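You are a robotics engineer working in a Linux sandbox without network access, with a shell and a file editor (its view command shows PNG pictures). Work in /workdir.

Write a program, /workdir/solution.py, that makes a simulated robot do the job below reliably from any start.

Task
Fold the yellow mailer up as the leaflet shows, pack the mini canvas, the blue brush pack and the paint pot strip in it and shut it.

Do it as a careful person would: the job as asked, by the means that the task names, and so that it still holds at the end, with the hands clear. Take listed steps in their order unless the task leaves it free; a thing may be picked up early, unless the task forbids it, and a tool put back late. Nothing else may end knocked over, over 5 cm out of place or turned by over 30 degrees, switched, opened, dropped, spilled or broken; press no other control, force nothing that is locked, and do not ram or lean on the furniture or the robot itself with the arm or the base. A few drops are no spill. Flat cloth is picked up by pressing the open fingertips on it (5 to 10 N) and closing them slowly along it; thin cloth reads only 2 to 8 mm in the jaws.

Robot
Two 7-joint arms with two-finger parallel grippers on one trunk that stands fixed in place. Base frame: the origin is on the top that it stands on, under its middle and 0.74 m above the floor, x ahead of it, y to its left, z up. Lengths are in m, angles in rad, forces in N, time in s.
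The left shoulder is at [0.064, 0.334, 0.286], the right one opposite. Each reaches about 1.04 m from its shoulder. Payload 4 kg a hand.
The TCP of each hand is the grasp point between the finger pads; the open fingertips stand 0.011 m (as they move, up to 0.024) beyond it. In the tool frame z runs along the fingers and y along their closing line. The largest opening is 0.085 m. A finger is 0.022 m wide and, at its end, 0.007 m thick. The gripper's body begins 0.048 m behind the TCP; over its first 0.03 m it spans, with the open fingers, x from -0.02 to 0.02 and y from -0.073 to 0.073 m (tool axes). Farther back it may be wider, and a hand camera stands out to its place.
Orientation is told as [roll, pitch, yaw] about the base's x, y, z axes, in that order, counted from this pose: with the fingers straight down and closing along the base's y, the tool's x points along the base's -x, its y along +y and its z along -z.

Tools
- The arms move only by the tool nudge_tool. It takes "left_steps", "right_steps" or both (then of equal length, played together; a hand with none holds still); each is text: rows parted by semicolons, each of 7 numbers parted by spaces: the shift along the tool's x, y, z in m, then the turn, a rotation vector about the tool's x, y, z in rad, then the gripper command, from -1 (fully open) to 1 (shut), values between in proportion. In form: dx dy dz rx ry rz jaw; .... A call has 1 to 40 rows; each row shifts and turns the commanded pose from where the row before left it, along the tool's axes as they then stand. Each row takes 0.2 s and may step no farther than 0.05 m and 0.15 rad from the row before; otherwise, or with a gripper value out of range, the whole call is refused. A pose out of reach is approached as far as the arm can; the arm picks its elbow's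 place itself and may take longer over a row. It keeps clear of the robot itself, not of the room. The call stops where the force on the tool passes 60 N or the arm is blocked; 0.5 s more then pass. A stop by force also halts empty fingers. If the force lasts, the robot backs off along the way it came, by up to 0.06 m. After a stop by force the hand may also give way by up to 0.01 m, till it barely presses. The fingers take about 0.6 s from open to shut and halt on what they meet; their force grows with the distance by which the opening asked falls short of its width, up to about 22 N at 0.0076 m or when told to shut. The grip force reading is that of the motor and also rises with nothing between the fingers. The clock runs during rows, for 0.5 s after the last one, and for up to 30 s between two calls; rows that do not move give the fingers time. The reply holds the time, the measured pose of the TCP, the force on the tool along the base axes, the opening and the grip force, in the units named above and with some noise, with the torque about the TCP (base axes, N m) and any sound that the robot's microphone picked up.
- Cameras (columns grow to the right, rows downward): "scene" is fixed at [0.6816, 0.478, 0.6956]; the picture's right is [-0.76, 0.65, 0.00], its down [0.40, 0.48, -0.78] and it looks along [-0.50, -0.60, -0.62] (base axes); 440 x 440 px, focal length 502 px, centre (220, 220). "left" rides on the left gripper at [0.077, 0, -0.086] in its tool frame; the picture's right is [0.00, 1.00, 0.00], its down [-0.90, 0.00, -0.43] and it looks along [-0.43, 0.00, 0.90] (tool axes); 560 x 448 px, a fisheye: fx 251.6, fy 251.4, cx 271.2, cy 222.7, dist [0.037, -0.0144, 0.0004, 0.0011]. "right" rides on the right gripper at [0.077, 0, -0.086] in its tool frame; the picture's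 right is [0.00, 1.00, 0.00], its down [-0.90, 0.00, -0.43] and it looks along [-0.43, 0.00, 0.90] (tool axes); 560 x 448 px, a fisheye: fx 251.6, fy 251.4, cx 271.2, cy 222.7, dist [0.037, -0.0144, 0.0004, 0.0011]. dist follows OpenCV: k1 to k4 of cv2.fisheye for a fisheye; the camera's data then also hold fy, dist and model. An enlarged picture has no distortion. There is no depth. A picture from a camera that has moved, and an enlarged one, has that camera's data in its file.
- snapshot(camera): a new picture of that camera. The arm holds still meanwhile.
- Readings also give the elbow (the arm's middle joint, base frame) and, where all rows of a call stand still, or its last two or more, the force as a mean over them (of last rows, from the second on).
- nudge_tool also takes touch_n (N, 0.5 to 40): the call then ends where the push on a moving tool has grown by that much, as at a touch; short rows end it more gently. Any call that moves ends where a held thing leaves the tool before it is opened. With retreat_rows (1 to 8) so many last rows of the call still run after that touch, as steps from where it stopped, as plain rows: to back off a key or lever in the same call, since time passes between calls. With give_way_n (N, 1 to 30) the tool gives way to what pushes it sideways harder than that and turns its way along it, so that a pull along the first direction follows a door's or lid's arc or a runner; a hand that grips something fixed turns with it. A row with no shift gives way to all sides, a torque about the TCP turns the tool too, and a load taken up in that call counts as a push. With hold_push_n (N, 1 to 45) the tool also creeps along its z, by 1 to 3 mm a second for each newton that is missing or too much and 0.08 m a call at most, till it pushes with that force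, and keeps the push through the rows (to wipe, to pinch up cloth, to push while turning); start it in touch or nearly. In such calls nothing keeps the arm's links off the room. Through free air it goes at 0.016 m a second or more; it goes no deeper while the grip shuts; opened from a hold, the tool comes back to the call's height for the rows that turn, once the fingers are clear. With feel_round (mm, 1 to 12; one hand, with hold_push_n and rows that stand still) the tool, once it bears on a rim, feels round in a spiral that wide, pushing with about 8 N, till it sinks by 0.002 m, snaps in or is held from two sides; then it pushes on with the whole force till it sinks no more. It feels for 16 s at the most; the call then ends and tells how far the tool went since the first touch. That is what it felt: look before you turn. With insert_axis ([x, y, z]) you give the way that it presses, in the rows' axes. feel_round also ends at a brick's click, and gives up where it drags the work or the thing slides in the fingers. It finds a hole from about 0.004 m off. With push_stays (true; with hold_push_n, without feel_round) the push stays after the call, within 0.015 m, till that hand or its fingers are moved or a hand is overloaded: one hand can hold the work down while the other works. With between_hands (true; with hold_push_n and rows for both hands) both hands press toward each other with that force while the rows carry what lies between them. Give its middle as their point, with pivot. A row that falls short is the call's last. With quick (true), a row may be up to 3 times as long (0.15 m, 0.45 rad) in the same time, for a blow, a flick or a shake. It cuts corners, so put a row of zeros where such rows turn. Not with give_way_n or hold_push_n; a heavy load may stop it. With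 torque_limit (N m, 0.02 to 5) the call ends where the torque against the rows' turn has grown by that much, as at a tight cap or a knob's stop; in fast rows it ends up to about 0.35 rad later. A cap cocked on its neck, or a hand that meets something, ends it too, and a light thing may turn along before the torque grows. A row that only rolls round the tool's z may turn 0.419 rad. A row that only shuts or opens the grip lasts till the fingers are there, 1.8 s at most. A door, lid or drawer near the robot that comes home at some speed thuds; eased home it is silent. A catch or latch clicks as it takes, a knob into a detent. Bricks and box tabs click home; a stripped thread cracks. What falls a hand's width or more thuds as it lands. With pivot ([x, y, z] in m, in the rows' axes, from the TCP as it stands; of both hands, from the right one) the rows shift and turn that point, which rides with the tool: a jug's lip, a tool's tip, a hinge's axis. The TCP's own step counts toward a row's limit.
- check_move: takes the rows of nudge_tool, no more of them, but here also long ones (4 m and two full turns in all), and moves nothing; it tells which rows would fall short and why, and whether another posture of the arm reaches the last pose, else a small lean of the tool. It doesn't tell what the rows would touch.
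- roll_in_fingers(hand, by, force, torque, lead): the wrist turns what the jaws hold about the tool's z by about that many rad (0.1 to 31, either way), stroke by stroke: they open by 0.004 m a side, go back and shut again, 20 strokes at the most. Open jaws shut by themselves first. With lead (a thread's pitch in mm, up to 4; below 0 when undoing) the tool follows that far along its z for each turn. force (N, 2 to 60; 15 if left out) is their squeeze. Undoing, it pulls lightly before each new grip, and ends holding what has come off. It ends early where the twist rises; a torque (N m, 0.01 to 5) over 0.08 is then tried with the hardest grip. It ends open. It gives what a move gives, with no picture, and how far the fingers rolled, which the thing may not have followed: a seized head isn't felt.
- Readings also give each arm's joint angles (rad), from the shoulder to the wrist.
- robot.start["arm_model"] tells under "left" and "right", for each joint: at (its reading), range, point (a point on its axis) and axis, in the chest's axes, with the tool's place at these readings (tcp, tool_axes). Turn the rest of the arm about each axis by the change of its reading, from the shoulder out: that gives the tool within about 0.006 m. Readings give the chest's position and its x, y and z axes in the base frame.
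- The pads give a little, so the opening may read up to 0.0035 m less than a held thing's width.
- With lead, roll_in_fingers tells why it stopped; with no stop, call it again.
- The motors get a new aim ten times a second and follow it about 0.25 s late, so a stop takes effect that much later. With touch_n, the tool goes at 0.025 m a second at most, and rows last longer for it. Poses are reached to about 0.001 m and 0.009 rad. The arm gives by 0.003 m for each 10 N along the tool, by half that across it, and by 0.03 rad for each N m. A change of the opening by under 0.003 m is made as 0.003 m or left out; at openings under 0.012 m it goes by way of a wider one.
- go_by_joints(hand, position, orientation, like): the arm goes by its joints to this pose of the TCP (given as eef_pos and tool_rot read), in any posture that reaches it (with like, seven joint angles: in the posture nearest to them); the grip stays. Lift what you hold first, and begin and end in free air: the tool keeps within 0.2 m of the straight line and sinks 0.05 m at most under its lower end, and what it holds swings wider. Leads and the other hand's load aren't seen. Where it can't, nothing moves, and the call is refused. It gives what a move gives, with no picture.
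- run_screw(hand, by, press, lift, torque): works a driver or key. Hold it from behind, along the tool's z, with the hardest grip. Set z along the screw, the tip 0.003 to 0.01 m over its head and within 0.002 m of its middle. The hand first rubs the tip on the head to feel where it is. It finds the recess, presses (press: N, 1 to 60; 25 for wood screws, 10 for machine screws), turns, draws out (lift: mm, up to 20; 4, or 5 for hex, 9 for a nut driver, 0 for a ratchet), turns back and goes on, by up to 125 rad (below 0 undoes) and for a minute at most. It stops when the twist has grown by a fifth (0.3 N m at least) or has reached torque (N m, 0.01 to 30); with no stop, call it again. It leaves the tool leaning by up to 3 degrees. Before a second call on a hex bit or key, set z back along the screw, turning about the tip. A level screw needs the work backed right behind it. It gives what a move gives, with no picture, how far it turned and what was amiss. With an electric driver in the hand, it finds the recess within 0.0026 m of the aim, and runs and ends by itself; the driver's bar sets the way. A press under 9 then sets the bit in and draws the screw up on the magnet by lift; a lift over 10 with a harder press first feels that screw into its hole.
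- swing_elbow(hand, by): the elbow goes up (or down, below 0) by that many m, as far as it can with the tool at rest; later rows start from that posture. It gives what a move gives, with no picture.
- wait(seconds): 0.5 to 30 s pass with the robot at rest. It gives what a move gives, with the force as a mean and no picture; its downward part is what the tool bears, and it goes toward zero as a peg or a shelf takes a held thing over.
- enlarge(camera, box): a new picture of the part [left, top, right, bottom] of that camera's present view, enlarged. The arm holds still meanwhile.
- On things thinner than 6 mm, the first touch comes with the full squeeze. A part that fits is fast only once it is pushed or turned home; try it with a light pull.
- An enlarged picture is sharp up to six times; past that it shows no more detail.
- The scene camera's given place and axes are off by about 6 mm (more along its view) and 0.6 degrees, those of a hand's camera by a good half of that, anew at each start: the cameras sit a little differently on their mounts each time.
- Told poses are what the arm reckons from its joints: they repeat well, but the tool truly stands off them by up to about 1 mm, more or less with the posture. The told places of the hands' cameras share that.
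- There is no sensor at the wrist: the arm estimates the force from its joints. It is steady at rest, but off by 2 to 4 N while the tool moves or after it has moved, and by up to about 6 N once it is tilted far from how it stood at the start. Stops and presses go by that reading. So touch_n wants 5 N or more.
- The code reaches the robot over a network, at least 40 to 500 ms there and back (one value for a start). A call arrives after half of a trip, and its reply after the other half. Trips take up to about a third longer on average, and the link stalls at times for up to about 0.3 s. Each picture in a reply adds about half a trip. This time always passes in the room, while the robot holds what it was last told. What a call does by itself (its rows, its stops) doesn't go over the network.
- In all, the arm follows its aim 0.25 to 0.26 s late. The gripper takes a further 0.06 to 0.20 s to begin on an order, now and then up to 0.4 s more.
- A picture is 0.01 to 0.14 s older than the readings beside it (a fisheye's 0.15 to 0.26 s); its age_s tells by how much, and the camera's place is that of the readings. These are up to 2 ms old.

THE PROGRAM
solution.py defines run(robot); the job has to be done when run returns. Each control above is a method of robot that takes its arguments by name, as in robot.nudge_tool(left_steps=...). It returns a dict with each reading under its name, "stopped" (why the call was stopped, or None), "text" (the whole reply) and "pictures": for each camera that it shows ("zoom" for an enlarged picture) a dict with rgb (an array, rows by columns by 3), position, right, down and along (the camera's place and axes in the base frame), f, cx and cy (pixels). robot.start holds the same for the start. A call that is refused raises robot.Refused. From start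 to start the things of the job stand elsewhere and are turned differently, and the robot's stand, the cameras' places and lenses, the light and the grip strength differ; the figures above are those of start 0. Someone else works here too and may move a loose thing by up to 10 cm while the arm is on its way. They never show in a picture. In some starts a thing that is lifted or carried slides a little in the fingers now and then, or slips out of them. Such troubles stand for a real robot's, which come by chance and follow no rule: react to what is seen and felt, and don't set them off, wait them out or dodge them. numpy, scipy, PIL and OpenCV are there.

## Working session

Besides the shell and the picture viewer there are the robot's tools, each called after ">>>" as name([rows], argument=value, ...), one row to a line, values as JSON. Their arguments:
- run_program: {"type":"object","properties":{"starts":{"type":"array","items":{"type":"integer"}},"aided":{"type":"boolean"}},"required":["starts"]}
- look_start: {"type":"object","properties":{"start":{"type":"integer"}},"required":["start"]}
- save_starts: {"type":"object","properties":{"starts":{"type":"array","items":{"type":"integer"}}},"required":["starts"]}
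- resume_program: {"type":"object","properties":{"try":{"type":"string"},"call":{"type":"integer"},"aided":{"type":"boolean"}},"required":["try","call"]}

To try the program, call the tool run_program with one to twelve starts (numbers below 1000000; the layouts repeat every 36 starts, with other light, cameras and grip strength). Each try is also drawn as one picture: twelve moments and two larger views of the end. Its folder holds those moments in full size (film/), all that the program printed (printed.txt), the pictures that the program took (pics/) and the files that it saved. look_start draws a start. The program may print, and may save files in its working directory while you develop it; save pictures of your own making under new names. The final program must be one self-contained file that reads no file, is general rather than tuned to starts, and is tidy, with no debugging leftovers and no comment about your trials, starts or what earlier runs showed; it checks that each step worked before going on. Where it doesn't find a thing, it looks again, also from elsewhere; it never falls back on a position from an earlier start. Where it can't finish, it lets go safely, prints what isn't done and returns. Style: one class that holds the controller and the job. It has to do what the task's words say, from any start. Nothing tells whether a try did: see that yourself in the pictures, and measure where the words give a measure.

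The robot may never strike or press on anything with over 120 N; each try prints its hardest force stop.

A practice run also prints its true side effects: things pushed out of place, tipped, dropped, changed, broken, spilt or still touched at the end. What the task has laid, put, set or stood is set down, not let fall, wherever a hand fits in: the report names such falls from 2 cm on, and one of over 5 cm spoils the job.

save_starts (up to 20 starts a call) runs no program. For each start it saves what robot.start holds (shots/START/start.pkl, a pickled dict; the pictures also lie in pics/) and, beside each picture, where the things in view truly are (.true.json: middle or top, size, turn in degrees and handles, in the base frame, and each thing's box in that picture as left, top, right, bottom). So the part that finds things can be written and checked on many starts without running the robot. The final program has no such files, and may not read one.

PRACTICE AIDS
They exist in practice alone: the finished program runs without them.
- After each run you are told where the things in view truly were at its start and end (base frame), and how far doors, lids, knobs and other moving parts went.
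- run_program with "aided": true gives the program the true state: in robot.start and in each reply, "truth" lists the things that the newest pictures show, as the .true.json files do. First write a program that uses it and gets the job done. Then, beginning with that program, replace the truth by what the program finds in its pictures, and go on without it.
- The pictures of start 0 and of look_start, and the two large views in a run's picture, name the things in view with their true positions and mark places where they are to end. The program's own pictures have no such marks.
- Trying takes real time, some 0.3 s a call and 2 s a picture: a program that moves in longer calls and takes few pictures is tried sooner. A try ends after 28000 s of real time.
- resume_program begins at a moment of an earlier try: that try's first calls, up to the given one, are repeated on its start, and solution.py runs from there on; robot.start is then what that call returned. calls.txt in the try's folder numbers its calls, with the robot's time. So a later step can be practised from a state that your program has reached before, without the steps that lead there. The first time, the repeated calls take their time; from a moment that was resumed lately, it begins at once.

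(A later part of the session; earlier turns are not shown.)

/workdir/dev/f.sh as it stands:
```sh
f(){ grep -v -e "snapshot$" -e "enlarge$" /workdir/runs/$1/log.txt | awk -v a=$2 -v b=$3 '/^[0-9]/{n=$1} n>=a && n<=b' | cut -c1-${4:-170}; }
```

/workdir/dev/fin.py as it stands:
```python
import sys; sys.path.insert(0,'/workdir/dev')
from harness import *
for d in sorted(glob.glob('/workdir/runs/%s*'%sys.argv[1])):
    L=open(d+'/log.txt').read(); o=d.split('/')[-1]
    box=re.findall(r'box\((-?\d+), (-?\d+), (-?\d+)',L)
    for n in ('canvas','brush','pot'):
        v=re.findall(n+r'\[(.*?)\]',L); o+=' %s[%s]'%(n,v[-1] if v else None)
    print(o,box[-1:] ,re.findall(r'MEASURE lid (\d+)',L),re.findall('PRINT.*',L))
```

```bash
cd /workdir; sed -n 960,1430p dev/job.py
```

```text
        width, lean = 0.055, 15
        depth = min(0.045, (width * np.cos((lid - lean) * DEG) - 0.002) / np.sin(tuck * DEG))
        point, flap = self.on_tuck(lid, tuck, -0.01, depth)
        tips = point + (HALF + gap) * np.cross(flap, EX) + width / 2 * tilted(EY, EZ, lean)
        return self.at(tips, tilted(-EZ, EY, lean), -EX, width)

    def on_lid(self, lid, reach, lean):
        """The open jaws with the rear fingertip on the lid, this far from its crease."""
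        point = LID_CREASE - 0.01 * EX + reach * tilted(EZ, -EY, lid) + HALF * tilted(EY, EZ, lid)
        return self.at(point - OPEN / 2 * tilted(EY, EZ, lean), tilted(-EZ, EY, lean), -EX, OPEN)

    def tuck_in(self):
        self.approach('right', self.on_corner(-29, 57, gap=0.02), 0.30)
        knots = np.array([(-29, 57), (0, 65), (28, 78), (38, 95), (44, 109), (54, 112), (64, 111), (72, 108)])
        self.move('right', [self.on_corner(*angles) for a, b in zip(knots, knots[1:])
                            for angles in np.linspace(a, b, 6)[1:]], step=0.008)
        self.move('right', [self.on_lid(*values) for values in np.linspace((73, 0.07, 10), (76, 0.08, 0), 5)])
        self.move('right', [self.on_lid(lid, 0.09, 0) for lid in range(77, 90, 4)], step=0.008)
        self.press('right', 6)
        self.call('wait', seconds=10)
        self.expect({'tuck': 90}, 2)

    def shut(self):
        self.bring(self.dock)
        for side in (-1, 1):
            self.withdraw(HAND[side])
            self.hold_tuck(-side)
            self.crease(HAND[side], ('wing', side), lambda: self.fold_wing(side), 85, 97)
            if side < 0:
                self.grip('left', 0.06)
        self.hold_rim()
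        self.crease('right', 'tuck', self.crease_tuck, 30, 57)
        self.crease('right', 'lid', self.tuck_in, 82)
        self.both(self.withdraw)
        self.call('wait', seconds=3)
        if self.measure('lid', 90) < 82:
            raise RuntimeError('the lid has come open again')

    # ---- handling the items ----

    def obstacles(self, name):
        """Points of all that a hand must keep off, but for this item.

        A sill may stand out from the wall, and the leaflet's stand slopes away from the robot.
        """
        wall, sill = (grid((min(self.wall, 0.66) - out, 0), (half, 0.9), 0.02).reshape(-1, 2)
                      for out, half in ((0.02, 0), (0.065, 0.02)))
        pillars = [pillar + 0.056 * tilted(EX, EY, a)[:2] for pillar in PILLARS for a in range(0, 360, 20)]
        ground = np.vstack([self.cells[::2, ::2][self.tall[::2, ::2]], wall, *pillars])
        slope = 0.3 * (cKDTree(self.stands).query(ground)[0] == 0)
        columns = [lifted(ground, z) + np.outer(slope * z, EX) for z in np.arange(0, 0.28, 0.03)]
        card = spots(self.place, self.angles, [0.3, 0.65, 1])
        others = [placed(place, lifted(grid((0, 0), np.array(ITEMS[other][:2]) / 2, 0.0065), 0.01).reshape(-1, 3))
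                  for other, place in self.items.items() if other != name]
        return cKDTree(np.vstack([*columns, lifted(sill, 0.02), lifted(sill, 0.05), card[card[:, 2] > 0.01], *others]))

    @staticmethod
    def intrusion(pose, obstacles, load=0.0):
        """How far the hand, and a load of this length, would reach into the obstacles."""
        p, axes, width = pose
        tips = [(x, y * (width / 2 + 0.004), 0.008, 0.008) for x in (-0.006, 0.006) for y in (-1, 1)]
        balls = np.vstack([HULL, *tips, *[(x * load / 2, 0, 0.008, 0.02) for x in (-1, 1) if load]])
        gaps, _ = obstacles.query(p + (balls[:, :3] * [1, 1, -1] + EZ * tip_reach(width)) @ axes.T)
        return np.maximum(0, balls[:, 3] + 0.008 - gaps).sum()

    def awkwardness(self, hand, pose, obstacles, later=False):
        """Grows as the pose nears the arm's limits, other things or the unseen room behind the robot.

        For a pose that is taken later, it does not count where the other hand is now.
        """
        wrist, other = pose[0] - WRIST * pose[1][:, 2], HAND[-SIDE[hand]]
        stretch = np.linalg.norm(wrist - SHOULDER[hand])
        straight = (stretch ** 2 + FOREARM ** 2 - UPPER_ARM ** 2) / (2 * FOREARM * stretch)
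        bent_back = unit(wrist - SHOULDER[hand]) @ pose[1][:, 2] - straight
        neighbours = [SHOULDER[other]] if later else [SHOULDER[other], self.aim[other][0]]
        crowding = 0.2 - min(np.linalg.norm((pose[0] - point)[:2]) for point in neighbours)
        _, bearing, _, yaw, *_ = self.polar(hand, pose)
        return (100 * max(0, 0.275 - stretch, stretch - 0.63, crowding) + 15 * max(0, bent_back + 0.05)
                + 200 * (self.intrusion(pose, obstacles) + max(0, -0.02 - wrist[0]))
                + 0.1 * abs(yaw) + 5 * max(0, abs(yaw) - 2.4) + max(0, abs(bearing) - 1.4))

    def low_ways(self, name, hand, pose, obstacles):
        """Ways round the obstacles to above the pose: plain ones, best over the table, then some that lean past."""
        ends = raised(self.aim[hand], LOW), raised(pose, LOW)
        allowed = max(self.intrusion(end, obstacles, ITEMS[name][0]) for end in ends) + 0.001
        plain = sorted((self.swing(hand, *ends, bulge) for bulge in (0, -0.06, 0.06, -0.12, 0.12, 0.2)),
                       key=lambda way: max(self.edge - 0.04, *(step[0][0] for step in way)))
        leaning = (self.swing(hand, *ends, bulge, inward * DEG, twist * DEG)
                   for twist in (0, -45, 45, -90, 90) for inward in (15, 25) for bulge in (-0.25, -0.08))
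        return ([ends[0]] + way for way in itertools.chain(plain, leaning)
                if all(self.intrusion(step, obstacles, ITEMS[name][0]) < allowed for step in way))

    def high_way(self, hand, pose):
        top = [raised(end, HIGH + 0.03) for end in (self.aim[hand], pose)]
        return [top[0], *self.swing(hand, *top, -0.2), raised(pose, LOW)]

    def choose(self, plans):
        """The first of these (hand, way, ...) that its arm can follow."""
        for hand, way, *rest in plans:
            if self.reaches(hand, way):
                return (hand, way, *rest)
        raise RuntimeError('no hand reaches there')

    def level(self, place):
        """The height at which an item lies there: in the box on those packed before it, else on the table."""
        x, y, _ = np.r_[place[:2] - self.place[:2], 0] @ turn(EZ * self.place[2])
        return self.stack if abs(x) < 0.1 and abs(y) < 0.065 else 0.0

    @staticmethod
    def grasp(name, place, way, lean, skew, base=0.0):
        """A grip across the item, the camera toward one of its ends; on the strip it takes two pots."""
        width = ITEMS[name][1]
        axes = turn(EZ * (place[2] + way + skew * DEG)) @ tool_axes(tilted(-EZ, EX, lean), EX)
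        tips = placed(place, [0.0145 * (name == 'paint pot strip'), 0, base + 0.003 + FINGER * abs(np.sin(lean * DEG))])
        opening = width + (0.016 if base else 0.03) + abs(skew) * 0.0005
        return tips - tip_reach(width) * axes[:, 2], axes, min(opening, OPEN)

    def plan_grasp(self, name, shunned):
        """The hand, the way and the style of grip for an item; the arm on its side leans away if none is in reach."""
        def best(count):
            return self.choose((hand, self.descent(hand, pose, HIGH), style)
                               for _, hand, pose, style in sorted(candidates, key=first)[:count])

        obstacles, candidates, base = self.obstacles(name), [], self.level(self.items[name])
        leans, skews = ((0,), (0,)) if base else ((0, -15, 15, 25, 35, 45), (0, -20, 20, -28, 28))
        for hand, way, lean, skew in itertools.product(SIDE, (0, np.pi), leans, skews):
            pose, style = self.grasp(name, self.items[name], way, lean, skew, base), (way, lean, skew)
            cost = self.awkwardness(hand, pose, obstacles) + any((lean, skew)) + abs(lean) / 30 + abs(skew) / 15
            candidates.append((cost + 3 * (self.missed.count((hand, style)) + (hand in shunned)), hand, pose, style))
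        with contextlib.suppress(RuntimeError):
            return best(10)
        side = 1 if self.items[name][1] > 0 else -1
        self.hover(HAND[side], 0.42, side * 0.72)
        return best(len(candidates))

    def look_in_box(self, name, hand):
        picture, = (picture for picture in self.locate() if picture['camera'] == hand)
        sure, place = self.find(name, picture, self.place, 0.05, self.stack)
        if sure > 0.97 and self.level(place):
            self.items[name] = place

    def search_item(self, name):
        """Looks for an item that is not where it was: in the box, then over the table from several places."""
        self.items.pop(name, None)
        if self.stack:
            self.both(self.park)
            self.hover('right', *placed(self.place, [0, -0.04, 0])[:2])
            self.look_in_box(name, 'right')
        for stations in ([(0.2, 0.62, 0), (0.36, 0.17, 0)], [(0.35, 0.68, 60), (0.45, 0.35, -40), (0.25, 0.1, -60)]):
            if name not in self.items:
                self.both(self.park)
                self.find_item(name, self.views(stations))
        if name not in self.items:
            raise RuntimeError('the %s was not found' % name)

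    def account(self, pictures):
        """Notes where the items are seen and looks for those whose place is not known."""
        for name in ITEMS:
            self.find_item(name, pictures)
            if name not in self.items:
                self.search_item(name)

    def pick(self, name, shunned=()):
        """Takes an item up; returns the hand, its hold on the item at the origin, and whether it leans or is askew."""
        for _ in range(12 - len(self.missed)):
            if name not in self.items:
                self.search_item(name)
            self.both(self.park)
            hand, way, style = self.plan_grasp(name, shunned)
            self.missed.append((hand, style))
            base = self.level(self.items[name])
            self.travel(hand, raised(way[-1], HIGH), HIGH)
            if self.move(hand, [raised(way[-1], 0.15 if base else 0.12)], touch_n=20):
                continue
            before, picture = self.items.pop(name), self.snapshot(hand)
            sure, place, base = max(((*self.find(name, picture, before, 0.12, height), height)
                                     for height in ([base] if base else [0, 2 * HALF])), key=first)
            place[2] = before[2] + wrap(2 * (place[2] - before[2])) / 2
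            if sure > 0.93:
                self.items[name] = place
            if name not in self.items or np.linalg.norm((place - before) * [1, 1, 0.1]) > 0.025:
                self.missed.pop()
                continue
            pose = self.grasp(name, place, *style, base)
            touched = self.move(hand, [raised(pose, 0.12), above(pose, 0.022)], touch_n=20)
            if not touched and not self.move(hand, [pose], step=0.005, touch_n=10):
                self.grip(hand, 0)
                if self.holds(hand, name):
                    self.shift(hand, EZ * 0.02, step=0.01)
                if self.holds(hand, name):
                    del self.items[name], self.missed[:]
                    hold = moved((pose[0] - EZ * base, pose[1], 0), place + [0, 0, style[2] * DEG], np.zeros(3))
                    return hand, hold, any(style[1:])
                self.grip(hand, pose[2])
        raise RuntimeError('the %s could not be picked up' % name)

    def holds(self, hand, name):
        """Whether the jaws stand as wide as the item; the strip may have rolled on its side."""
        _, width, height = ITEMS[name]
        return (height - 0.003 if name == 'paint pot strip' else width - 0.006) < self.pose(hand)[2] < width + 0.012

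    def set_down(self, hand, name, pose, gap):
        self.move(hand, [above(pose, -0.006)], step=0.004, touch_n=6)
        held = self.holds(hand, name)
        self.grip(hand, ITEMS[name][1] + gap)
        self.rise(hand, 0.15)
        return held

    def rank_spots(self, name, hand, hold, banned, takers):
        """Places for an item from which one of the takers can pick it upright, best first, as (cost, pose, place)."""
        obstacles, candidates, plans = self.obstacles(name), [], []
        others = self.footprint([self.corners(*item) for item in self.items.items()], 0.03)
        room = cv2.distanceTransform(np.uint8(self.free & ~banned & ~others), cv2.DIST_L2, 5) * CELL
        near = np.any([np.linalg.norm(self.cells - SHOULDER[taker][:2], axis=2) < 0.62 for taker in takers], 0)
        usable = near & (room > ITEMS[name][1] / 2 + 0.015) & (self.cells[..., 0] > 0.12)
        spine = [[x * (ITEMS[name][0] - ITEMS[name][1]) / 2, 0, 0] for x in (-1, 0, 1)]
        for centre, yaw in itertools.product(self.cells[::4, ::4][usable[::4, ::4]], np.arange(0, 360, 45) * DEG):
            place, distance = np.r_[centre, yaw], np.linalg.norm(centre - self.aim[hand][0][:2])
            spare = sample(room, self.pixels(placed(place, spine))[None]).min() - ITEMS[name][1] / 2
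            if spare > 0.015:
                candidates.append((2 * distance + 3 * (distance < 0.06) + 30 * max(0, 0.04 - spare), place))
        for cost, place in sorted(candidates, key=first)[:1500]:
            pose = moved(hold, np.zeros(3), place)
            cost += self.awkwardness(hand, pose, obstacles)
            cost += min(self.awkwardness(taker, self.grasp(name, place, way, 0, 0), obstacles, later=True)
                        for taker in takers for way in (0, np.pi))
            plans.append((cost, pose, place))
        return sorted(plans, key=first)[:60]

    def cramped(self, name, hand):
        """Whether this hand has no handy spot for the item outside the working zone."""
        plans = self.rank_spots(name, hand, self.grasp(name, np.zeros(3), 0, 0, 0), self.zone, SIDE)
        return all(cost > HANDY for cost, _, _ in plans)

    def plan_spot(self, name, hand, hold):
        """A spot outside the working zone or, if only the other hand has a handy one, a spot for passing it on."""
        obstacles, other = self.obstacles(name), HAND[-SIDE[hand]]
        plans = self.rank_spots(name, hand, hold, self.zone, SIDE)
        if not self.stack and all(cost > HANDY for cost, _, _ in plans) and not self.cramped(name, other):
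            card = np.uint8(self.footprint(rims(self.place, self.angles), 0.005))
            outline = cv2.morphologyEx(card, cv2.MORPH_GRADIENT, np.ones((3, 3))) > 0
            plans = self.rank_spots(name, hand, hold, outline, [other])
        low = ((way, pose, place) for cost, pose, place in plans if cost < plans[0][0] + 2
               for way in itertools.islice(self.low_ways(name, hand, pose, obstacles), 2))
        high = ((self.high_way(hand, pose), pose, place) for _, pose, place in plans)
        return self.choose((hand, way + [pose, raised(pose, HIGH)], place)
                           for way, pose, place in itertools.chain(low, high))

    def put_aside(self, name, hand, hold):
        """Lays the item on a bare spot; takes another spot where it feels something lying there."""
        for _ in range(3):
            _, (*way, pose, _), place = self.plan_spot(name, hand, hold)
            self.move(hand, way + [above(pose, 0.03)])
            if not self.holds(hand, name):
                return
            if not self.move(hand, [above(pose, 0.008)], step=0.004, touch_n=6):
                break
            self.free &= ~self.footprint([self.corners(name, place)], 0.06)
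        if self.set_down(hand, name, pose, 0.025):
            self.items[name] = place

    def put_in(self, name, hand, hold):
        """Carries the item round the lid into the box; tells whether it was set down there and lies well."""
        def in_box():
            yaw = self.place[2] + np.arctan2(camera[1], camera[0]) - np.arctan2(hold[1][1, 0], hold[1][0, 0])
            middle = np.r_[placed(self.place, [0, -0.002, 0])[:2], yaw]
            return moved((hold[0] + EZ * self.stack, *hold[1:]), np.zeros(3), middle)

        self.locate()
        frame, inside = turn(EZ * self.place[2]), self.level(self.aim[hand][0])
        end = np.sign(self.aim[hand][1][:, 0] @ frame[:, 0]) if inside else -SIDE[hand]
        camera = -EY if name == 'mini canvas' else end * EX
        if not inside:
            x, y, _ = (self.aim[hand][0] - in_box()[0]) @ frame
            via = [np.copysign(0.27, x), -0.01, 0] if y > -0.1 else [np.clip(x, -0.2, 0.2), -0.17, 0]
            via = (np.r_[placed(self.place, via)[:2], LOW], *in_box()[1:])
            ways = (way for way in self.low_ways(name, hand, via, self.obstacles(name)) if self.reaches(hand, way))
            self.move(hand, next(ways, self.high_way(hand, via)))
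            self.locate()
            if not self.holds(hand, name):
                return False
            self.move(hand, [raised(via, 0.13), raised(in_box(), 0.13)])
        if self.holds(hand, name):
            self.move(hand, [above(in_box(), 0.03), above(in_box(), 0.012)], step=0.03)
        gentle = self.holds(hand, name) and self.set_down(hand, name, in_box(), 0.008)
        self.rise(hand, 0.15)
        self.look_in_box(name, hand)
        if name not in self.items:
            self.retrieve()
        return gentle and self.packed(name)

    def retrieve(self):
        """Feels over each side wall for an item that has come to lean on it, and lays that on the table."""
        for side, hand in HAND.items():
            self.bring(self.dock)
            self.approach(hand, (*self.at([side * 0.1, -0.008, 0.081], -EZ, -side * EX)[:2], 0.07), 0.22)
            self.grip(hand, 0)
            if self.pose(hand)[2] > 0.01:
                self.move(hand, [self.at([side * x, -0.008, 0.17], -EZ, -side * EX) for x in (0.1, 0.25)], step=0.03)
                self.shift(hand, -EZ * 0.165, step=0.005, touch_n=8)
            self.grip(hand, 0.07)

    def packed(self, name):
        """Whether the item was seen to lie square in the middle of the box, where the lid's flaps pass it."""
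        if name not in self.items:
            return False
        x, y, yaw = (self.items[name] - self.place) @ turn(EZ * self.place[2])
        skew = wrap(2 * yaw + np.pi * (name == 'mini canvas')) / 2
        return abs(x) < 0.008 and abs(y + 0.002) < 0.01 and abs(skew) < 10 * DEG

    def stow(self, name, again):
        """Takes an item into the box, or first to a handier spot; tells whether it is packed."""
        if again:
            self.bring(self.dock)
        hand, hold, awry = self.pick(name)
        return self.put_aside(name, hand, hold) if awry else self.put_in(name, hand, hold)

    def attempt(self, action):
        """Runs a handling step; where it is stopped, frees the hands so that it can be begun anew."""
        try:
            return action()
        except RuntimeError as trouble:
            print('Trying again: %s.' % trouble)
            self.let_go()
            self.both(self.unwind)

    def pack(self):
        self.bring(self.dock)
        self.zone = self.footprint(rims(self.place, self.angles), 0.12)
        self.stack = 2 * HALF
        for name, size in ITEMS.items():
            if not any(self.attempt(lambda: self.stow(name, k > 0)) for k in range(8)):
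                raise RuntimeError('the %s could not be packed' % name)
            del self.items[name]
            self.stack += size[2]

    # ---- bringing the flat mailer to the working place ----

    def drag(self, goal):
        """Presses on the flat card and drags it, stroke by stroke; it follows by a good half of each."""
        for _ in range(10):
            way = goal[:2] - self.place[:2]
            if np.linalg.norm(way) < 0.012:
                return
            stroke = np.r_[way * min(1.7, 0.12 / np.linalg.norm(way)), 0]
            points = placed(self.place, [[0, y, 0.008] for y in np.arange(-0.08, 0.2, 0.02)]) - 0.2 * stroke
            tips = points[np.argmin(abs(points[:, 0] + stroke[0] / 2 - 0.25))]
            hand = 'left' if tips[1] + stroke[1] / 2 < 0 else 'right'
            self.park(HAND[-SIDE[hand]])
            self.approach(hand, (tips + EZ * tip_reach(0), tool_axes(-EZ, EX), 0.0))
            self.press(hand, 10)
            self.shift(hand, stroke, step=0.015, hold_push_n=10)
            self.place = self.place + 0.55 * stroke
            self.rise(hand, 0.20)
            self.locate()
        raise RuntimeError('the flat mailer could not be dragged to its place')

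    def plan_sites(self):
        """Where the walls and ears are folded, the back wall is raised, the last side is rolled and the box is packed.

        The first three are one place unless a tall thing on the left leaves the leaning hand too little room. Then the
        first stays in that arm's reach and the second keeps the rising lid off the right shoulder.
        """
        x, y = self.stands.T
        room = y[(abs(x - 0.4) < 0.1) & (y > 0)].min(initial=1)
        ahead = min(0.38, self.edge - 0.02, self.wall - 0.27)
        self.sites = np.array([[ahead, np.clip(room - 0.435, -0.275, -0.14), np.pi / 2],
                               [ahead, np.clip(room - 0.435, -0.195, -0.14), np.pi / 2],
                               [ahead - 0.03, np.clip(room - 0.56, -0.36, -0.14), np.pi / 2]])
        self.dock = np.array([min(0.30, self.edge - 0.07), -0.24, np.pi / 2])

    def handle(self):
        """Whether the lid points away (1) or not (-1), the side of the back ear to turn the mailer by, and the hand."""
        lid = 1 if np.sin(self.place[2]) < 0 else -1
        side = 1 if lid > 0 or np.cos(self.place[2]) > 0 else -1
        return lid, side, HAND[-lid * side]

    def plan_route(self):
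        """The places that the flat mailer goes through, the last being where it is folded, its lid toward the robot.

        If it has to turn far, it turns about its middle, giving way to what stands round it and to the arm's limits.
        """
        site = self.sites[0]
        if abs(wrap(self.place[2] - site[2])) < 40 * DEG:
            return [self.place, np.r_[site[:2], self.place[2]], site]
        lid, side, hand = self.handle()
        pillars = np.linalg.norm(self.cells[:, :, None] - PILLARS, axis=-1).min(-1) < 0.046
        room = cv2.distanceTransform(np.uint8(~self.tall & ~pillars), cv2.DIST_L2, 5) * CELL
        route, wrist = [self.place], [side * 0.24, 0.095 + 0.1 * lid, 0]
        aim = last = np.array([min(0.33, self.edge - 0.09), site[1] + 0.08])
        middles = grid(aim, 0.101, CELL).reshape(-1, 2)
        for yaw in np.linspace(wrap(self.place[2]), site[2], 31):
            places = middles + placed([0, 0, yaw], [0, -0.097, 0])[:2]
            rim = np.vstack(rims([0, 0, yaw], self.angles))[::3, :2]
            gap = sample(room, self.pixels((places[:, None] + rim).reshape(-1, 2)).reshape(len(places), -1, 2)).min(1)
            stretch = np.linalg.norm(places + (placed([0, 0, yaw], wrist) - SHOULDER[hand])[:2], axis=1)
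            best = np.argmin(np.linalg.norm(middles - aim, axis=1) + 40 * np.sum((middles - last) ** 2, 1)
                             + 6 * np.maximum(0, 0.02 - gap) + 5 * np.maximum(0, 0.275 - stretch))
            route.append(np.r_[places[best], yaw])
            last, wrist = middles[best], [side * 0.1, 0.1, 0]
        return route + [site]

    def clear(self, whole):
        """Moves the items off the flat mailer's route, or off its first leg; returns the route."""
        def swept(route):
            places = np.vstack([np.linspace(a, b, 8) for a, b in zip(route, route[1:])])
            return [rim for place in places for rim in rims(place, self.angles)]

        for _ in range(12):
            self.both(self.withdraw)
            self.account(self.locate()[:2])
            route = self.plan_route()
            hands = [placed(site, lifted(RECTANGLE * [0.31, 0.04], 0)) for site in self.sites[:2]]
            self.zone = self.footprint(swept(route + list(self.sites)) + hands, 0.02)
            needed = self.zone if whole else self.footprint(swept(route[:2]), 0.02)
            names = [name for name in ITEMS if (self.footprint([self.corners(name, self.items[name])]) & needed).any()]
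            if not names:
                return route
            shunned = [hand for hand in SIDE if self.cramped(names[0], hand)]
            self.attempt(lambda: self.put_aside(names[0], *self.pick(names[0], shunned)[:2]))
        raise RuntimeError('the working place could not be cleared')

    def turn_round(self, route):
        """Folds a back ear up and turns the flat mailer by it."""
        lid, side, hand = self.handle()
        other = HAND[-SIDE[hand]]
        self.withdraw(hand)
        self.hold_floor(other, -side * 0.035, 0.038, lid * EY)
        self.crease(hand, ('back ear', side), lambda: self.fold_back_ear(side, hand, -18 * lid), 75)
        self.park(other)
        self.slide(hand, [side * 0.0998, 0.10, 0.03], lid * EY, route[-1], route[2:-1])

    # ---- the job ----

    def fold(self):
        self.survey()
        self.plan_sites()
        for whole in (False, True):
            route = self.clear(whole)
            self.drag(route[1])
        if len(route) > 3:
            self.turn_round(route)
        self.fold_tray()

    def let_go(self):
        """Sets down what a hand still carries, opens both hands and takes them up."""
        for hand in SIDE:
            with contextlib.suppress(RuntimeError, self.robot.Refused):
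                self.resync(hand)
                if self.aim[hand][2] == 0 and self.pose(hand)[2] > 0.015:
                    self.shift(hand, -EZ * self.aim[hand][0][2], step=0.01, touch_n=6)
                self.grip(hand, min(self.pose(hand)[2] + 0.02, OPEN))
                self.rise(hand, HIGH)

    def work(self):
        steps = {'folding the mailer': self.fold, 'packing the three things': self.pack, 'shutting it': self.shut}
        for k, step in enumerate(steps.values()):
            try:
                step()
            except (RuntimeError, ValueError, self.robot.Refused) as trouble:
                self.let_go()
                print('Not done: %s (%s).' % (', '.join(list(steps)[k:]), trouble))
                return


def run(robot):
    Packer(robot).work()
```

```bash
cd /workdir; bash dev/s.sh 082_start436 60 2>&1 | cut -c1-220 | head -50; cat runs/082_start436/printed.txt | tail -20; ls runs/082_start436
```

```text
== /workdir/runs/082_start436
35 CHOSE left [ 0.432 -0.131  0.023] ((0, 0, 0),) n 26 top 0.32
43 CHOSE left [0.5   0.295 0.32 ] (([0.5  , 0.295, 0.   ]),) n 15 top 0.32
57 CHOSE right [ 0.075 -0.225  0.028] ((0, 45, 20),) n 42 top 0.32
65 198 rise<hover R tip[346 -67 238] e[1 -1 -70] F[0 1 -1] w67.1 ["right hand out of reach, approached as far as the arm can: row 6 (row 6: the arm would meet the robot's
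65 PRINT Trying again: the right hand fell short.
65 RuntimeError: the right hand fell short
68 201 rise<let_go R tip[344 -63 242] e[0 0 -70] F[0 1 -1] w85.0 STOP stopped in row 1 (right hand): the arm was blocked (arm near the robot's body); the commanded pose i
78 CHOSE right [ 0.072 -0.223  0.028] ((0, 45, 28),) n 42 top 0.32
193 CHOSE right [-0.006 -0.28   0.029] ((, 35, -20),) n 49 top 0.32
208 CHOSE right [0.364 0.312 0.32 ] (([0.38 , 0.335, 3.927]),) n 32 top 0.35
209 312 put_aside<attempt R tip[404 -114 136] e[620 -317 6] F[1 -1 0] w0.0 STOP stopped in row 3 (right hand): the held thing left the tool; the commanded pose is now the
412 CHOSE right [-0.024 -0.305  0.029] ((, 35, 0),) n 68 top 0.32
480 PRINT Trying again: no hand reaches there.
480 RuntimeError: no hand reaches there
482 596 let_go<let_go R tip[274 -228 8] e[0 0 27] F[0 -2 2] w26.8 STOP stopped in row 3 (right hand): the force on the tool changed by as much as was asked; the commanded
484 599 rise<let_go R tip[274 -230 126] e[0 0 -176] F[0 -2 0] w47.2 ["right hand out of reach, approached as far as the arm can: row 3 (row 3: the arm would meet the robo
642 CHOSE right [-0.026 -0.306  0.028] ((, 45, 0),) n 68 top 0.32
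710 PRINT Trying again: no hand reaches there.
710 RuntimeError: no hand reaches there
712 810 let_go<let_go R tip[274 -226 9] e[0 0 26] F[1 -1 1] w26.8 STOP stopped in row 4 (right hand): the force on the tool changed by as much as was asked; the commanded
714 814 rise<let_go R tip[274 -226 215] e[-1 1 -90] F[1 -1 0] w47.2 ["right hand out of reach, approached as far as the arm can: row 5 (row 5: the arm would meet the robo
871 CHOSE right [-0.024 -0.31   0.028] ((, 45, 0),) n 68 top 0.32
874 981 pick<attempt R tip[275 -224 233] e[0 1 127] F[1 -2 1] w57.2 ["right hand out of reach, approached as far as the arm can: row 2 (row 2: the arm would meet the robo
874 PRINT Trying again: the right hand fell short.
874 RuntimeError: the right hand fell short
1018 PRINT Trying again: no hand reaches there.
1018 RuntimeError: no hand reaches there
1151 CHOSE right [-0.024 -0.31   0.028] ((, 45, 0),) n 68 top 0.32
1154 1106 pick<attempt R tip[274 -222 274] e[-1 2 168] F[0 -1 2] w57.2 ["right hand out of reach, approached as far as the arm can: row 1 (row 1: the arm would meet the r
1154 PRINT Trying again: the right hand fell short.
1154 RuntimeError: the right hand fell short
1289 CHOSE right [-0.022 -0.302  0.029] ((, 35, -28),) n 52 top 0.32
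1334 CHOSE right [0.347 0.308 0.32 ] (([0.34  , 0.335 , 4.7124]),) n 35 top 0.35
1335 1203 put_aside<attempt R tip[274 -226 168] e[634 -330 -82] F[1 0 1] w0.0 STOP stopped in row 4 (right hand): the held thing left the tool; the commanded pose is now 
1336 1212 put_aside<attempt R tip[-376 90 129] e[0 0 -1] F[0 -2 2] w0.0 ['heard: thud'] pot[-340 -150 -731 159 0]
1375 RuntimeError: the paint pot strip was not found
1377 PRINT Not done: folding the mailer, packing the three things, shutting it (the paint pot strip was not found).
1377 DONE
1377 real 1948
calls.txt
film
film.png
log.txt
pics
printed.txt
replies.pkl
solution.py
```

```bash
cd /workdir; . dev/f.sh; f 082_start436 52 82 230; echo ...; f 082_start436 190 215 230
```

```text
55 165 hover<park R tip[612 247 308] e[1 1 -1] F[0 -1 1] w85.0
56 167 hover<park L tip[-426 157 309] e[0 -1 0] F[0 2 2] w84.8
57 167 reaches<reaches check_move ['every row is in reach']
CHOSE right [ 0.075 -0.225  0.028] ((0, 45, 20),) n 42 top 0.32
58 176 pick<attempt R tip[346 -66 308] e[1 -1 1] F[1 1 -1] w67.1
59 186 pick<attempt R tip[346 -67 108] e[1 -2 1] F[1 2 1] w67.1
FIND paint pot strip 1.32 [  72. -231.  178.] [ 2. -1.  0.]
61 191 pick<attempt R tip[347 -68 38] e[2 -1 1] F[1 1 0] w67.1 pot[21 -287 9 180 0]
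62 192 pick<attempt R tip[346 -67 16] e[1 -1 1] F[0 1 0] w67.1
63 194 grip<pick R tip[348 -72 11] e[1 -1 1] F[-1 1 0] w0.0
64 195 grip<pick R tip[346 -67 16] e[1 -1 0] F[0 1 0] w67.1
65 198 rise<hover R tip[346 -67 238] e[1 -1 -70] F[0 1 -1] w67.1 ["right hand out of reach, approached as far as the arm can: row 6 (row 6: the arm would meet the robot's body; short by 0.029 m and 0.0 rad)"]
PRINT Trying again: the right hand fell short.
LETGO y", line 1127, in pick
    self.both(self.park)
    ~~~~~~~~~^^^^^^^^^^^
  File "/workdir/dev/job.py", line 478, in both
    action(hand)
    ~~~~~~^^^^^^
  File "/workdir/dev/job.py", line 469, in park
    self.hover(hand, 0.35, SIDE[hand] * 0.52)
    ~~~~~~~~~~^^^^^^^^^^^^^^^^^^^^^^^^^^^^^^^
  File "/workdir/dev/job.py", line 461, in hover
    self.rise(hand, height)
    ~~~~~~~~~^^^^^^^^^^^^^^
  File "/workdir/dev/job.py", line 420, in rise
    self.move(hand, [raised(self.aim[hand], height)])
    ~~~~~~~~~^^^^^^^^^^^^^^^^^^^^^^^^^^^^^^^^^^^^^^^^
  File "/workdir/dev/job.py", line 359, in move
    raise RuntimeError('the %s hand fell short' % hand)
RuntimeError: the right hand fell short

66 198 grip<let_go L tip[-425 158 309] e[0 0 0] F[0 2 2] w84.8
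67 199 grip<let_go R tip[344 -63 242] e[0 0 0] F[-1 1 -1] w84.8
68 201 rise<let_go R tip[344 -63 242] e[0 0 -70] F[0 1 -1] w85.0 STOP stopped in row 1 (right hand): the arm was blocked (arm near the robot's body); the commanded pose is now the 
69 202 rise<hover R tip[345 -63 312] e[1 -1 0] F[1 1 -1] w85.0
70 208 hover<withdraw R tip[280 248 307] e[0 0 -2] F[0 0 0] w85.0
71 211 hover<withdraw L tip[-319 198 309] e[-1 1 0] F[-1 0 2] w84.8
FIT clear<fold 574 [ 0.  -0.4  0.2] 
FIND mini canvas 1.35 [498. 292.   2.] [-1. -2.  2.]
FIND mini canvas 1.22 [498. 290.  -2.] [-1. -4. -2.]
FIND paint pot strip 0.82 [  25. -277.  184.] [ 4. 10.  4.]
FIND paint pot strip 0.95 [  28. -287.  183.] [ 7. -0.  3.]
75 223 hover<park R tip[610 246 310] e[0 0 1] F[0 -2 -1] w85.0
76 226 unwind<hover go_by_joints right [0.1 0.1 0.8 1.7 -0.1 1.3 0.7] -> [-0.7 0.1 -0.1 1.7 0. 1.3 0.6]
77 229 hover<park L tip[-425 158 308] e[1 -1 0] F[-1 2 1] w84.8
78 229 reaches<reaches check_move ['every row is in reach']
CHOSE right [ 0.072 -0.223  0.028] ((0, 45, 28),) n 42 top 0.32
79 238 pick<attempt R tip[344 -66 309] e[0 0 0] F[2 2 -1] w71.3
80 248 pick<attempt R tip[344 -67 108] e[1 -1 0] F[0 1 1] w71.3
FIND paint pot strip 0.97 [  22. -284.  182.] [1. 3. 2.]
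82 251 rise<hover R tip[344 -66 309] e[1 -1 0] F[1 1 0] w71.3
...
190 265 reaches<reaches check_move ['left hand would fall short: row 19 (row 19: the arm would meet the other arm; short by 0.006 m and 0.0 rad; another posture of the arm reaches the last pose)']
191 265 reaches<reaches check_move ["right hand would fall short: row 18, 19, 20, 21, 22, 23, 24, 25, 26, 27 (row 18: the arm would meet the robot's body; short by 0.011 m and 0.0 rad; another posture of the arm reaches the last p
192 265 reaches<reaches check_move ["right hand would fall short: row 14, 15, 16, 17, 18, 19, 20, 21, 22 (row 14: the arm would meet the robot's body; short by 0.018 m and 0.087 rad; no clear posture reaches the last pose from her
193 265 reaches<reaches check_move ['every row is in reach']
CHOSE right [-0.006 -0.28   0.029] ((3.141592653589793, 35, -20),) n 49 top 0.32
194 287 pick<attempt R tip[290 -104 304] e[-2 2 -1] F[-1 -2 0] w67.1
195 290 pick<attempt R tip[401 -118 304] e[-3 2 -2] F[0 -2 -1] w67.1
196 299 pick<attempt R tip[401 -117 104] e[-3 3 -2] F[2 -1 0] w67.1
FIND paint pot strip 0.96 [  20. -286.  182.] [-1.  1.  2.]
198 304 pick<attempt R tip[403 -118 35] e[-3 3 -2] F[1 -1 0] w67.1
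199 305 pick<attempt R tip[403 -118 12] e[-3 3 -2] F[1 -1 0] w67.1
200 307 grip<pick R tip[404 -114 7] e[-3 3 -2] F[1 -1 1] w26.8 pot[27 -289 9 163 0]
201 308 pick<attempt R tip[404 -115 26] e[-3 2 -3] F[2 -1 -4] w26.8 pot[26 -288 26 164 4]
202 308 reaches<reaches check_move ["right hand would fall short: row 8, 9, 10, 11, 12, 13, 14, 15, 16, 17, 18, 19, 20, 21, 22, 23, 24, 25, 26, 27, 28, 29, 30, 31 (row 8: the arm would meet the robot's body; short by 0.024 m and 0
203 308 reaches<reaches check_move ["right hand would fall short: row 9, 10, 11, 12, 13, 14, 15, 16, 17, 18, 19, 22, 23, 24 (row 9: the arm would meet the robot's body; short by 0.02 m and 0.035 rad; another posture of the arm rea
204 308 reaches<reaches check_move ["right hand would fall short: row 9, 10, 11, 12, 13, 14, 15, 16, 17, 18, 22, 23, 24, 25, 26, 27, 28, 29, 30, 31, 32 (row 9: the arm would meet the robot's body; short by 0.01 m and 0.017 rad; an
205 308 reaches<reaches check_move ["right hand would fall short: row 10, 11, 12, 13, 14, 15, 16, 17, 18, 19, 20, 21, 22, 23, 24, 25, 26, 29, 30, 31, 32 (row 10: the arm would meet the robot's body; short by 0.004 m and 0.017 rad;
206 308 reaches<reaches check_move ["right hand would fall short: row 9, 10, 11, 12, 13, 14, 15, 16, 17, 18, 19, 23, 24, 25, 26, 27, 28, 29, 30, 31, 32 (row 9: the arm would meet the robot's body; short by 0.007 m and 0.017 rad; a
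207 308 reaches<reaches check_move ["right hand would fall short: row 11, 12, 13, 14, 15, 16, 17, 18, 19, 20, 21, 22, 23, 24, 25, 26, 27, 29, 30, 31, 32 (row 11: the arm would meet the robot's body; short by 0.023 m and 0.07 rad; 
208 308 reaches<reaches check_move ['every row is in reach']
CHOSE right [0.364 0.312 0.32 ] (array([0.38 , 0.335, 3.927]),) n 32 top 0.35
209 312 put_aside<attempt R tip[404 -114 136] e[620 -317 6] F[1 -1 0] w0.0 STOP stopped in row 3 (right hand): the held thing left the tool; the commanded pose is now the measured one pot[1 -297 9 -161 0]
210 320 put_aside<attempt R tip[-232 199 51] e[-1 0 0] F[1 -1 2] w0.0
211 321 put_aside<attempt R tip[-231 199 39] e[-1 1 -1] F[1 -2 2] w0.0
212 324 rise<hover R tip[-231 199 299] e[-1 0 -1] F[0 -1 0] w0.0
213 329 hover<withdraw R tip[281 249 309] e[1 1 0] F[0 -1 0] w85.0
214 332 unwind<hover go_by_joints right [0.9 0.1 0.5 1.7 -0.1 1.3 -0.3] -> [0.3 0.1 -0.1 1.7 0. 1.3 -0.4]
215 334 hover<withdraw L tip[-318 197 309] e[0 0 0] F[0 0 0] w84.8
FIT clear<fold 575 [-0.  -0.4  0.2] 
FIND mini canvas 1.36 [498. 292.   2.] [-1. -2.  2.]
FIND mini canvas 1.21 [498. 290.  -2.] [-1. -4. -2.]
```

```bash
cd /workdir; . dev/f.sh; f 082_start364 70 90 230; python dev/fin.py 082 2>&1 | cut -c1-250
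```

```text
73 243 hover<park R tip[610 245 309] e[0 -1 0] F[-2 0 1] w85.0
74 245 hover<park L tip[-426 156 309] e[0 0 0] F[0 1 1] w85.0
75 245 reaches<reaches check_move ['every row is in reach']
CHOSE right [ 0.075 -0.224  0.028] ((0, 45, 20),) n 42 top 0.32
76 254 pick<attempt R tip[344 -66 307] e[0 -1 -1] F[1 -1 0] w67.2
77 264 pick<attempt R tip[344 -65 107] e[0 0 -1] F[1 -2 0] w67.2
FIND paint pot strip 1.32 [  72. -230.  178.] [ 2. -0.  0.]
79 269 pick<attempt R tip[344 -66 37] e[0 0 -1] F[0 -2 -1] w67.2
80 271 pick<attempt R tip[344 -66 15] e[0 1 -1] F[-1 -3 0] w67.2
81 272 grip<pick R tip[346 -70 11] e[0 1 0] F[0 -3 -1] w26.9 pot[67 -226 9 -177 0]
82 273 pick<attempt R tip[346 -70 31] e[0 1 0] F[0 -5 -2] w26.9 pot[67 -227 30 -177 0]
83 273 reaches<reaches check_move ['every row is in reach']
CHOSE right [ 0.294 -0.226  0.32 ] (array([ 0.3   , -0.225 ,  5.4978]),) n 44 top 0.32
84 288 put_aside<attempt R tip[333 169 52] e[0 0 0] F[0 -1 -1] w26.4 pot[292 -234 52 -45 23]
85 290 put_aside<attempt R tip[334 179 41] e[1 1 0] F[-1 -1 -1] w26.4 pot[302 -234 40 -57 26]
86 292 put_aside<attempt R tip[333 179 19] e[0 1 0] F[0 -1 0] w26.4 pot[301 -232 18 -56 8]
87 293 set_down<put_aside R tip[333 179 11] e[0 1 6] F[-2 -1 0] w26.4 STOP stopped in row 4 (right hand): the force on the tool changed by as much as was asked; the commanded pose now l pot[300 -231 9 -56 1]
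88 295 grip<set_down R tip[331 177 13] e[0 0 0] F[-2 -1 -1] w52.5
89 296 rise<set_down R tip[332 177 135] e[1 0 0] F[-2 0 0] w52.5
90 298 rise<hover R tip[331 177 306] e[0 0 1] F[1 -1 0] w52.5
082_start364 canvas[301 -240 11 180 0] brush[298 -237 27 89 0] pot[300 -238 44 -91 0] [('296', '-239', '89')] ['88', '92'] []
082_start365 canvas[304 -241 11 -2 0] brush[298 -239 27 -89 0] pot[303 -236 44 -89 180] [('299', '-242', '89')] ['90', '92'] []
082_start372 canvas[285 -240 11 -179 0] brush[282 -241 27 90 0] pot[283 -239 44 90 0] [('281', '-240', '90')] ['90', '92'] []
082_start378 canvas[300 -239 11 1 0] brush[300 -238 27 -89 0] pot[298 -237 44 -90 0] [('298', '-240', '91')] ['88', '90'] []
082_start380 canvas[302 -241 11 -179 0] brush[302 -239 27 -90 0] pot[302 -241 44 91 0] [('297', '-243', '90')] ['91', '92'] []
082_start402 canvas[300 -237 11 1 0] brush[302 -237 27 91 0] pot[302 -239 44 92 0] [('300', '-240', '92')] ['91', '91'] []
082_start413 canvas[300 -239 11 1 0] brush[295 -239 27 -89 0] pot[295 -236 48 -89 82] [('295', '-241', '91')] ['89', '88'] []
082_start417 canvas[298 -239 11 0 0] brush[300 -238 27 -89 0] pot[296 -237 44 91 0] [('297', '-240', '90')] ['88', '86'] []
082_start429 canvas[304 -241 11 180 0] brush[307 -239 27 90 0] pot[306 -242 44 91 0] [('302', '-243', '90')] ['89', '89'] []
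082_start436 canvas[499 293 8 0 0] brush[211 650 8 -137 0] pot[-340 -150 -731 159 0] [('233', '-46', '-94')] [] ['PRINT Trying again: the right hand fell short.', 'PRINT Trying again: no hand reaches there.', 'PRINT Trying again: no hand reaches ther
082_start437 canvas[299 -238 11 0 0] brush[304 -239 27 -90 0] pot[304 -237 44 -89 0] [('298', '-242', '90')] ['90', '89'] []
082_start446 canvas[304 -240 11 -179 0] brush[303 -240 27 -89 0] pot[302 -242 44 91 0] [('300', '-243', '90')] ['88', '88'] []
```

```bash
cd /workdir; python dev/moved.py 082 2>&1 | cut -c1-220 | head -30; python dev/high.py 082 2>&1 | cut -c1-220 | head -30; grep -h "STOP" runs/082_start*/log.txt | grep "pick<" | cut -c1-200 | head -20; cp dev/job.py solution.py
```

```text
082_start364 []
082_start365 []
082_start372 []
082_start378 []
082_start380 []
082_start402 []
082_start413 []
082_start417 []
082_start429 ['253 leaflet [0.435 0.295 0.133]->[0.437 0.296 0.133]']
082_start436 []
082_start437 []
082_start446 []
082_start365 5 SLIP (543, 0.07, 'row 26') (587, 0.07, 'row 7')
082_start413 17 SLIP (420, 0.07, 'row 7') (544, 0.08, 'row 22')
082_start417 21 80 put_asid l[ 0.02 -0.14]->[0.28 0.61] 
082_start436 4 209 put_asid r[-0.   -0.28]->[0.37 0.31] 1335 put_asid r[-0.03 -0.3 ]->[0.35 0.31] SLIP (209, 0.16, 'row 3') (1335, 0.19, 'row 4')
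```

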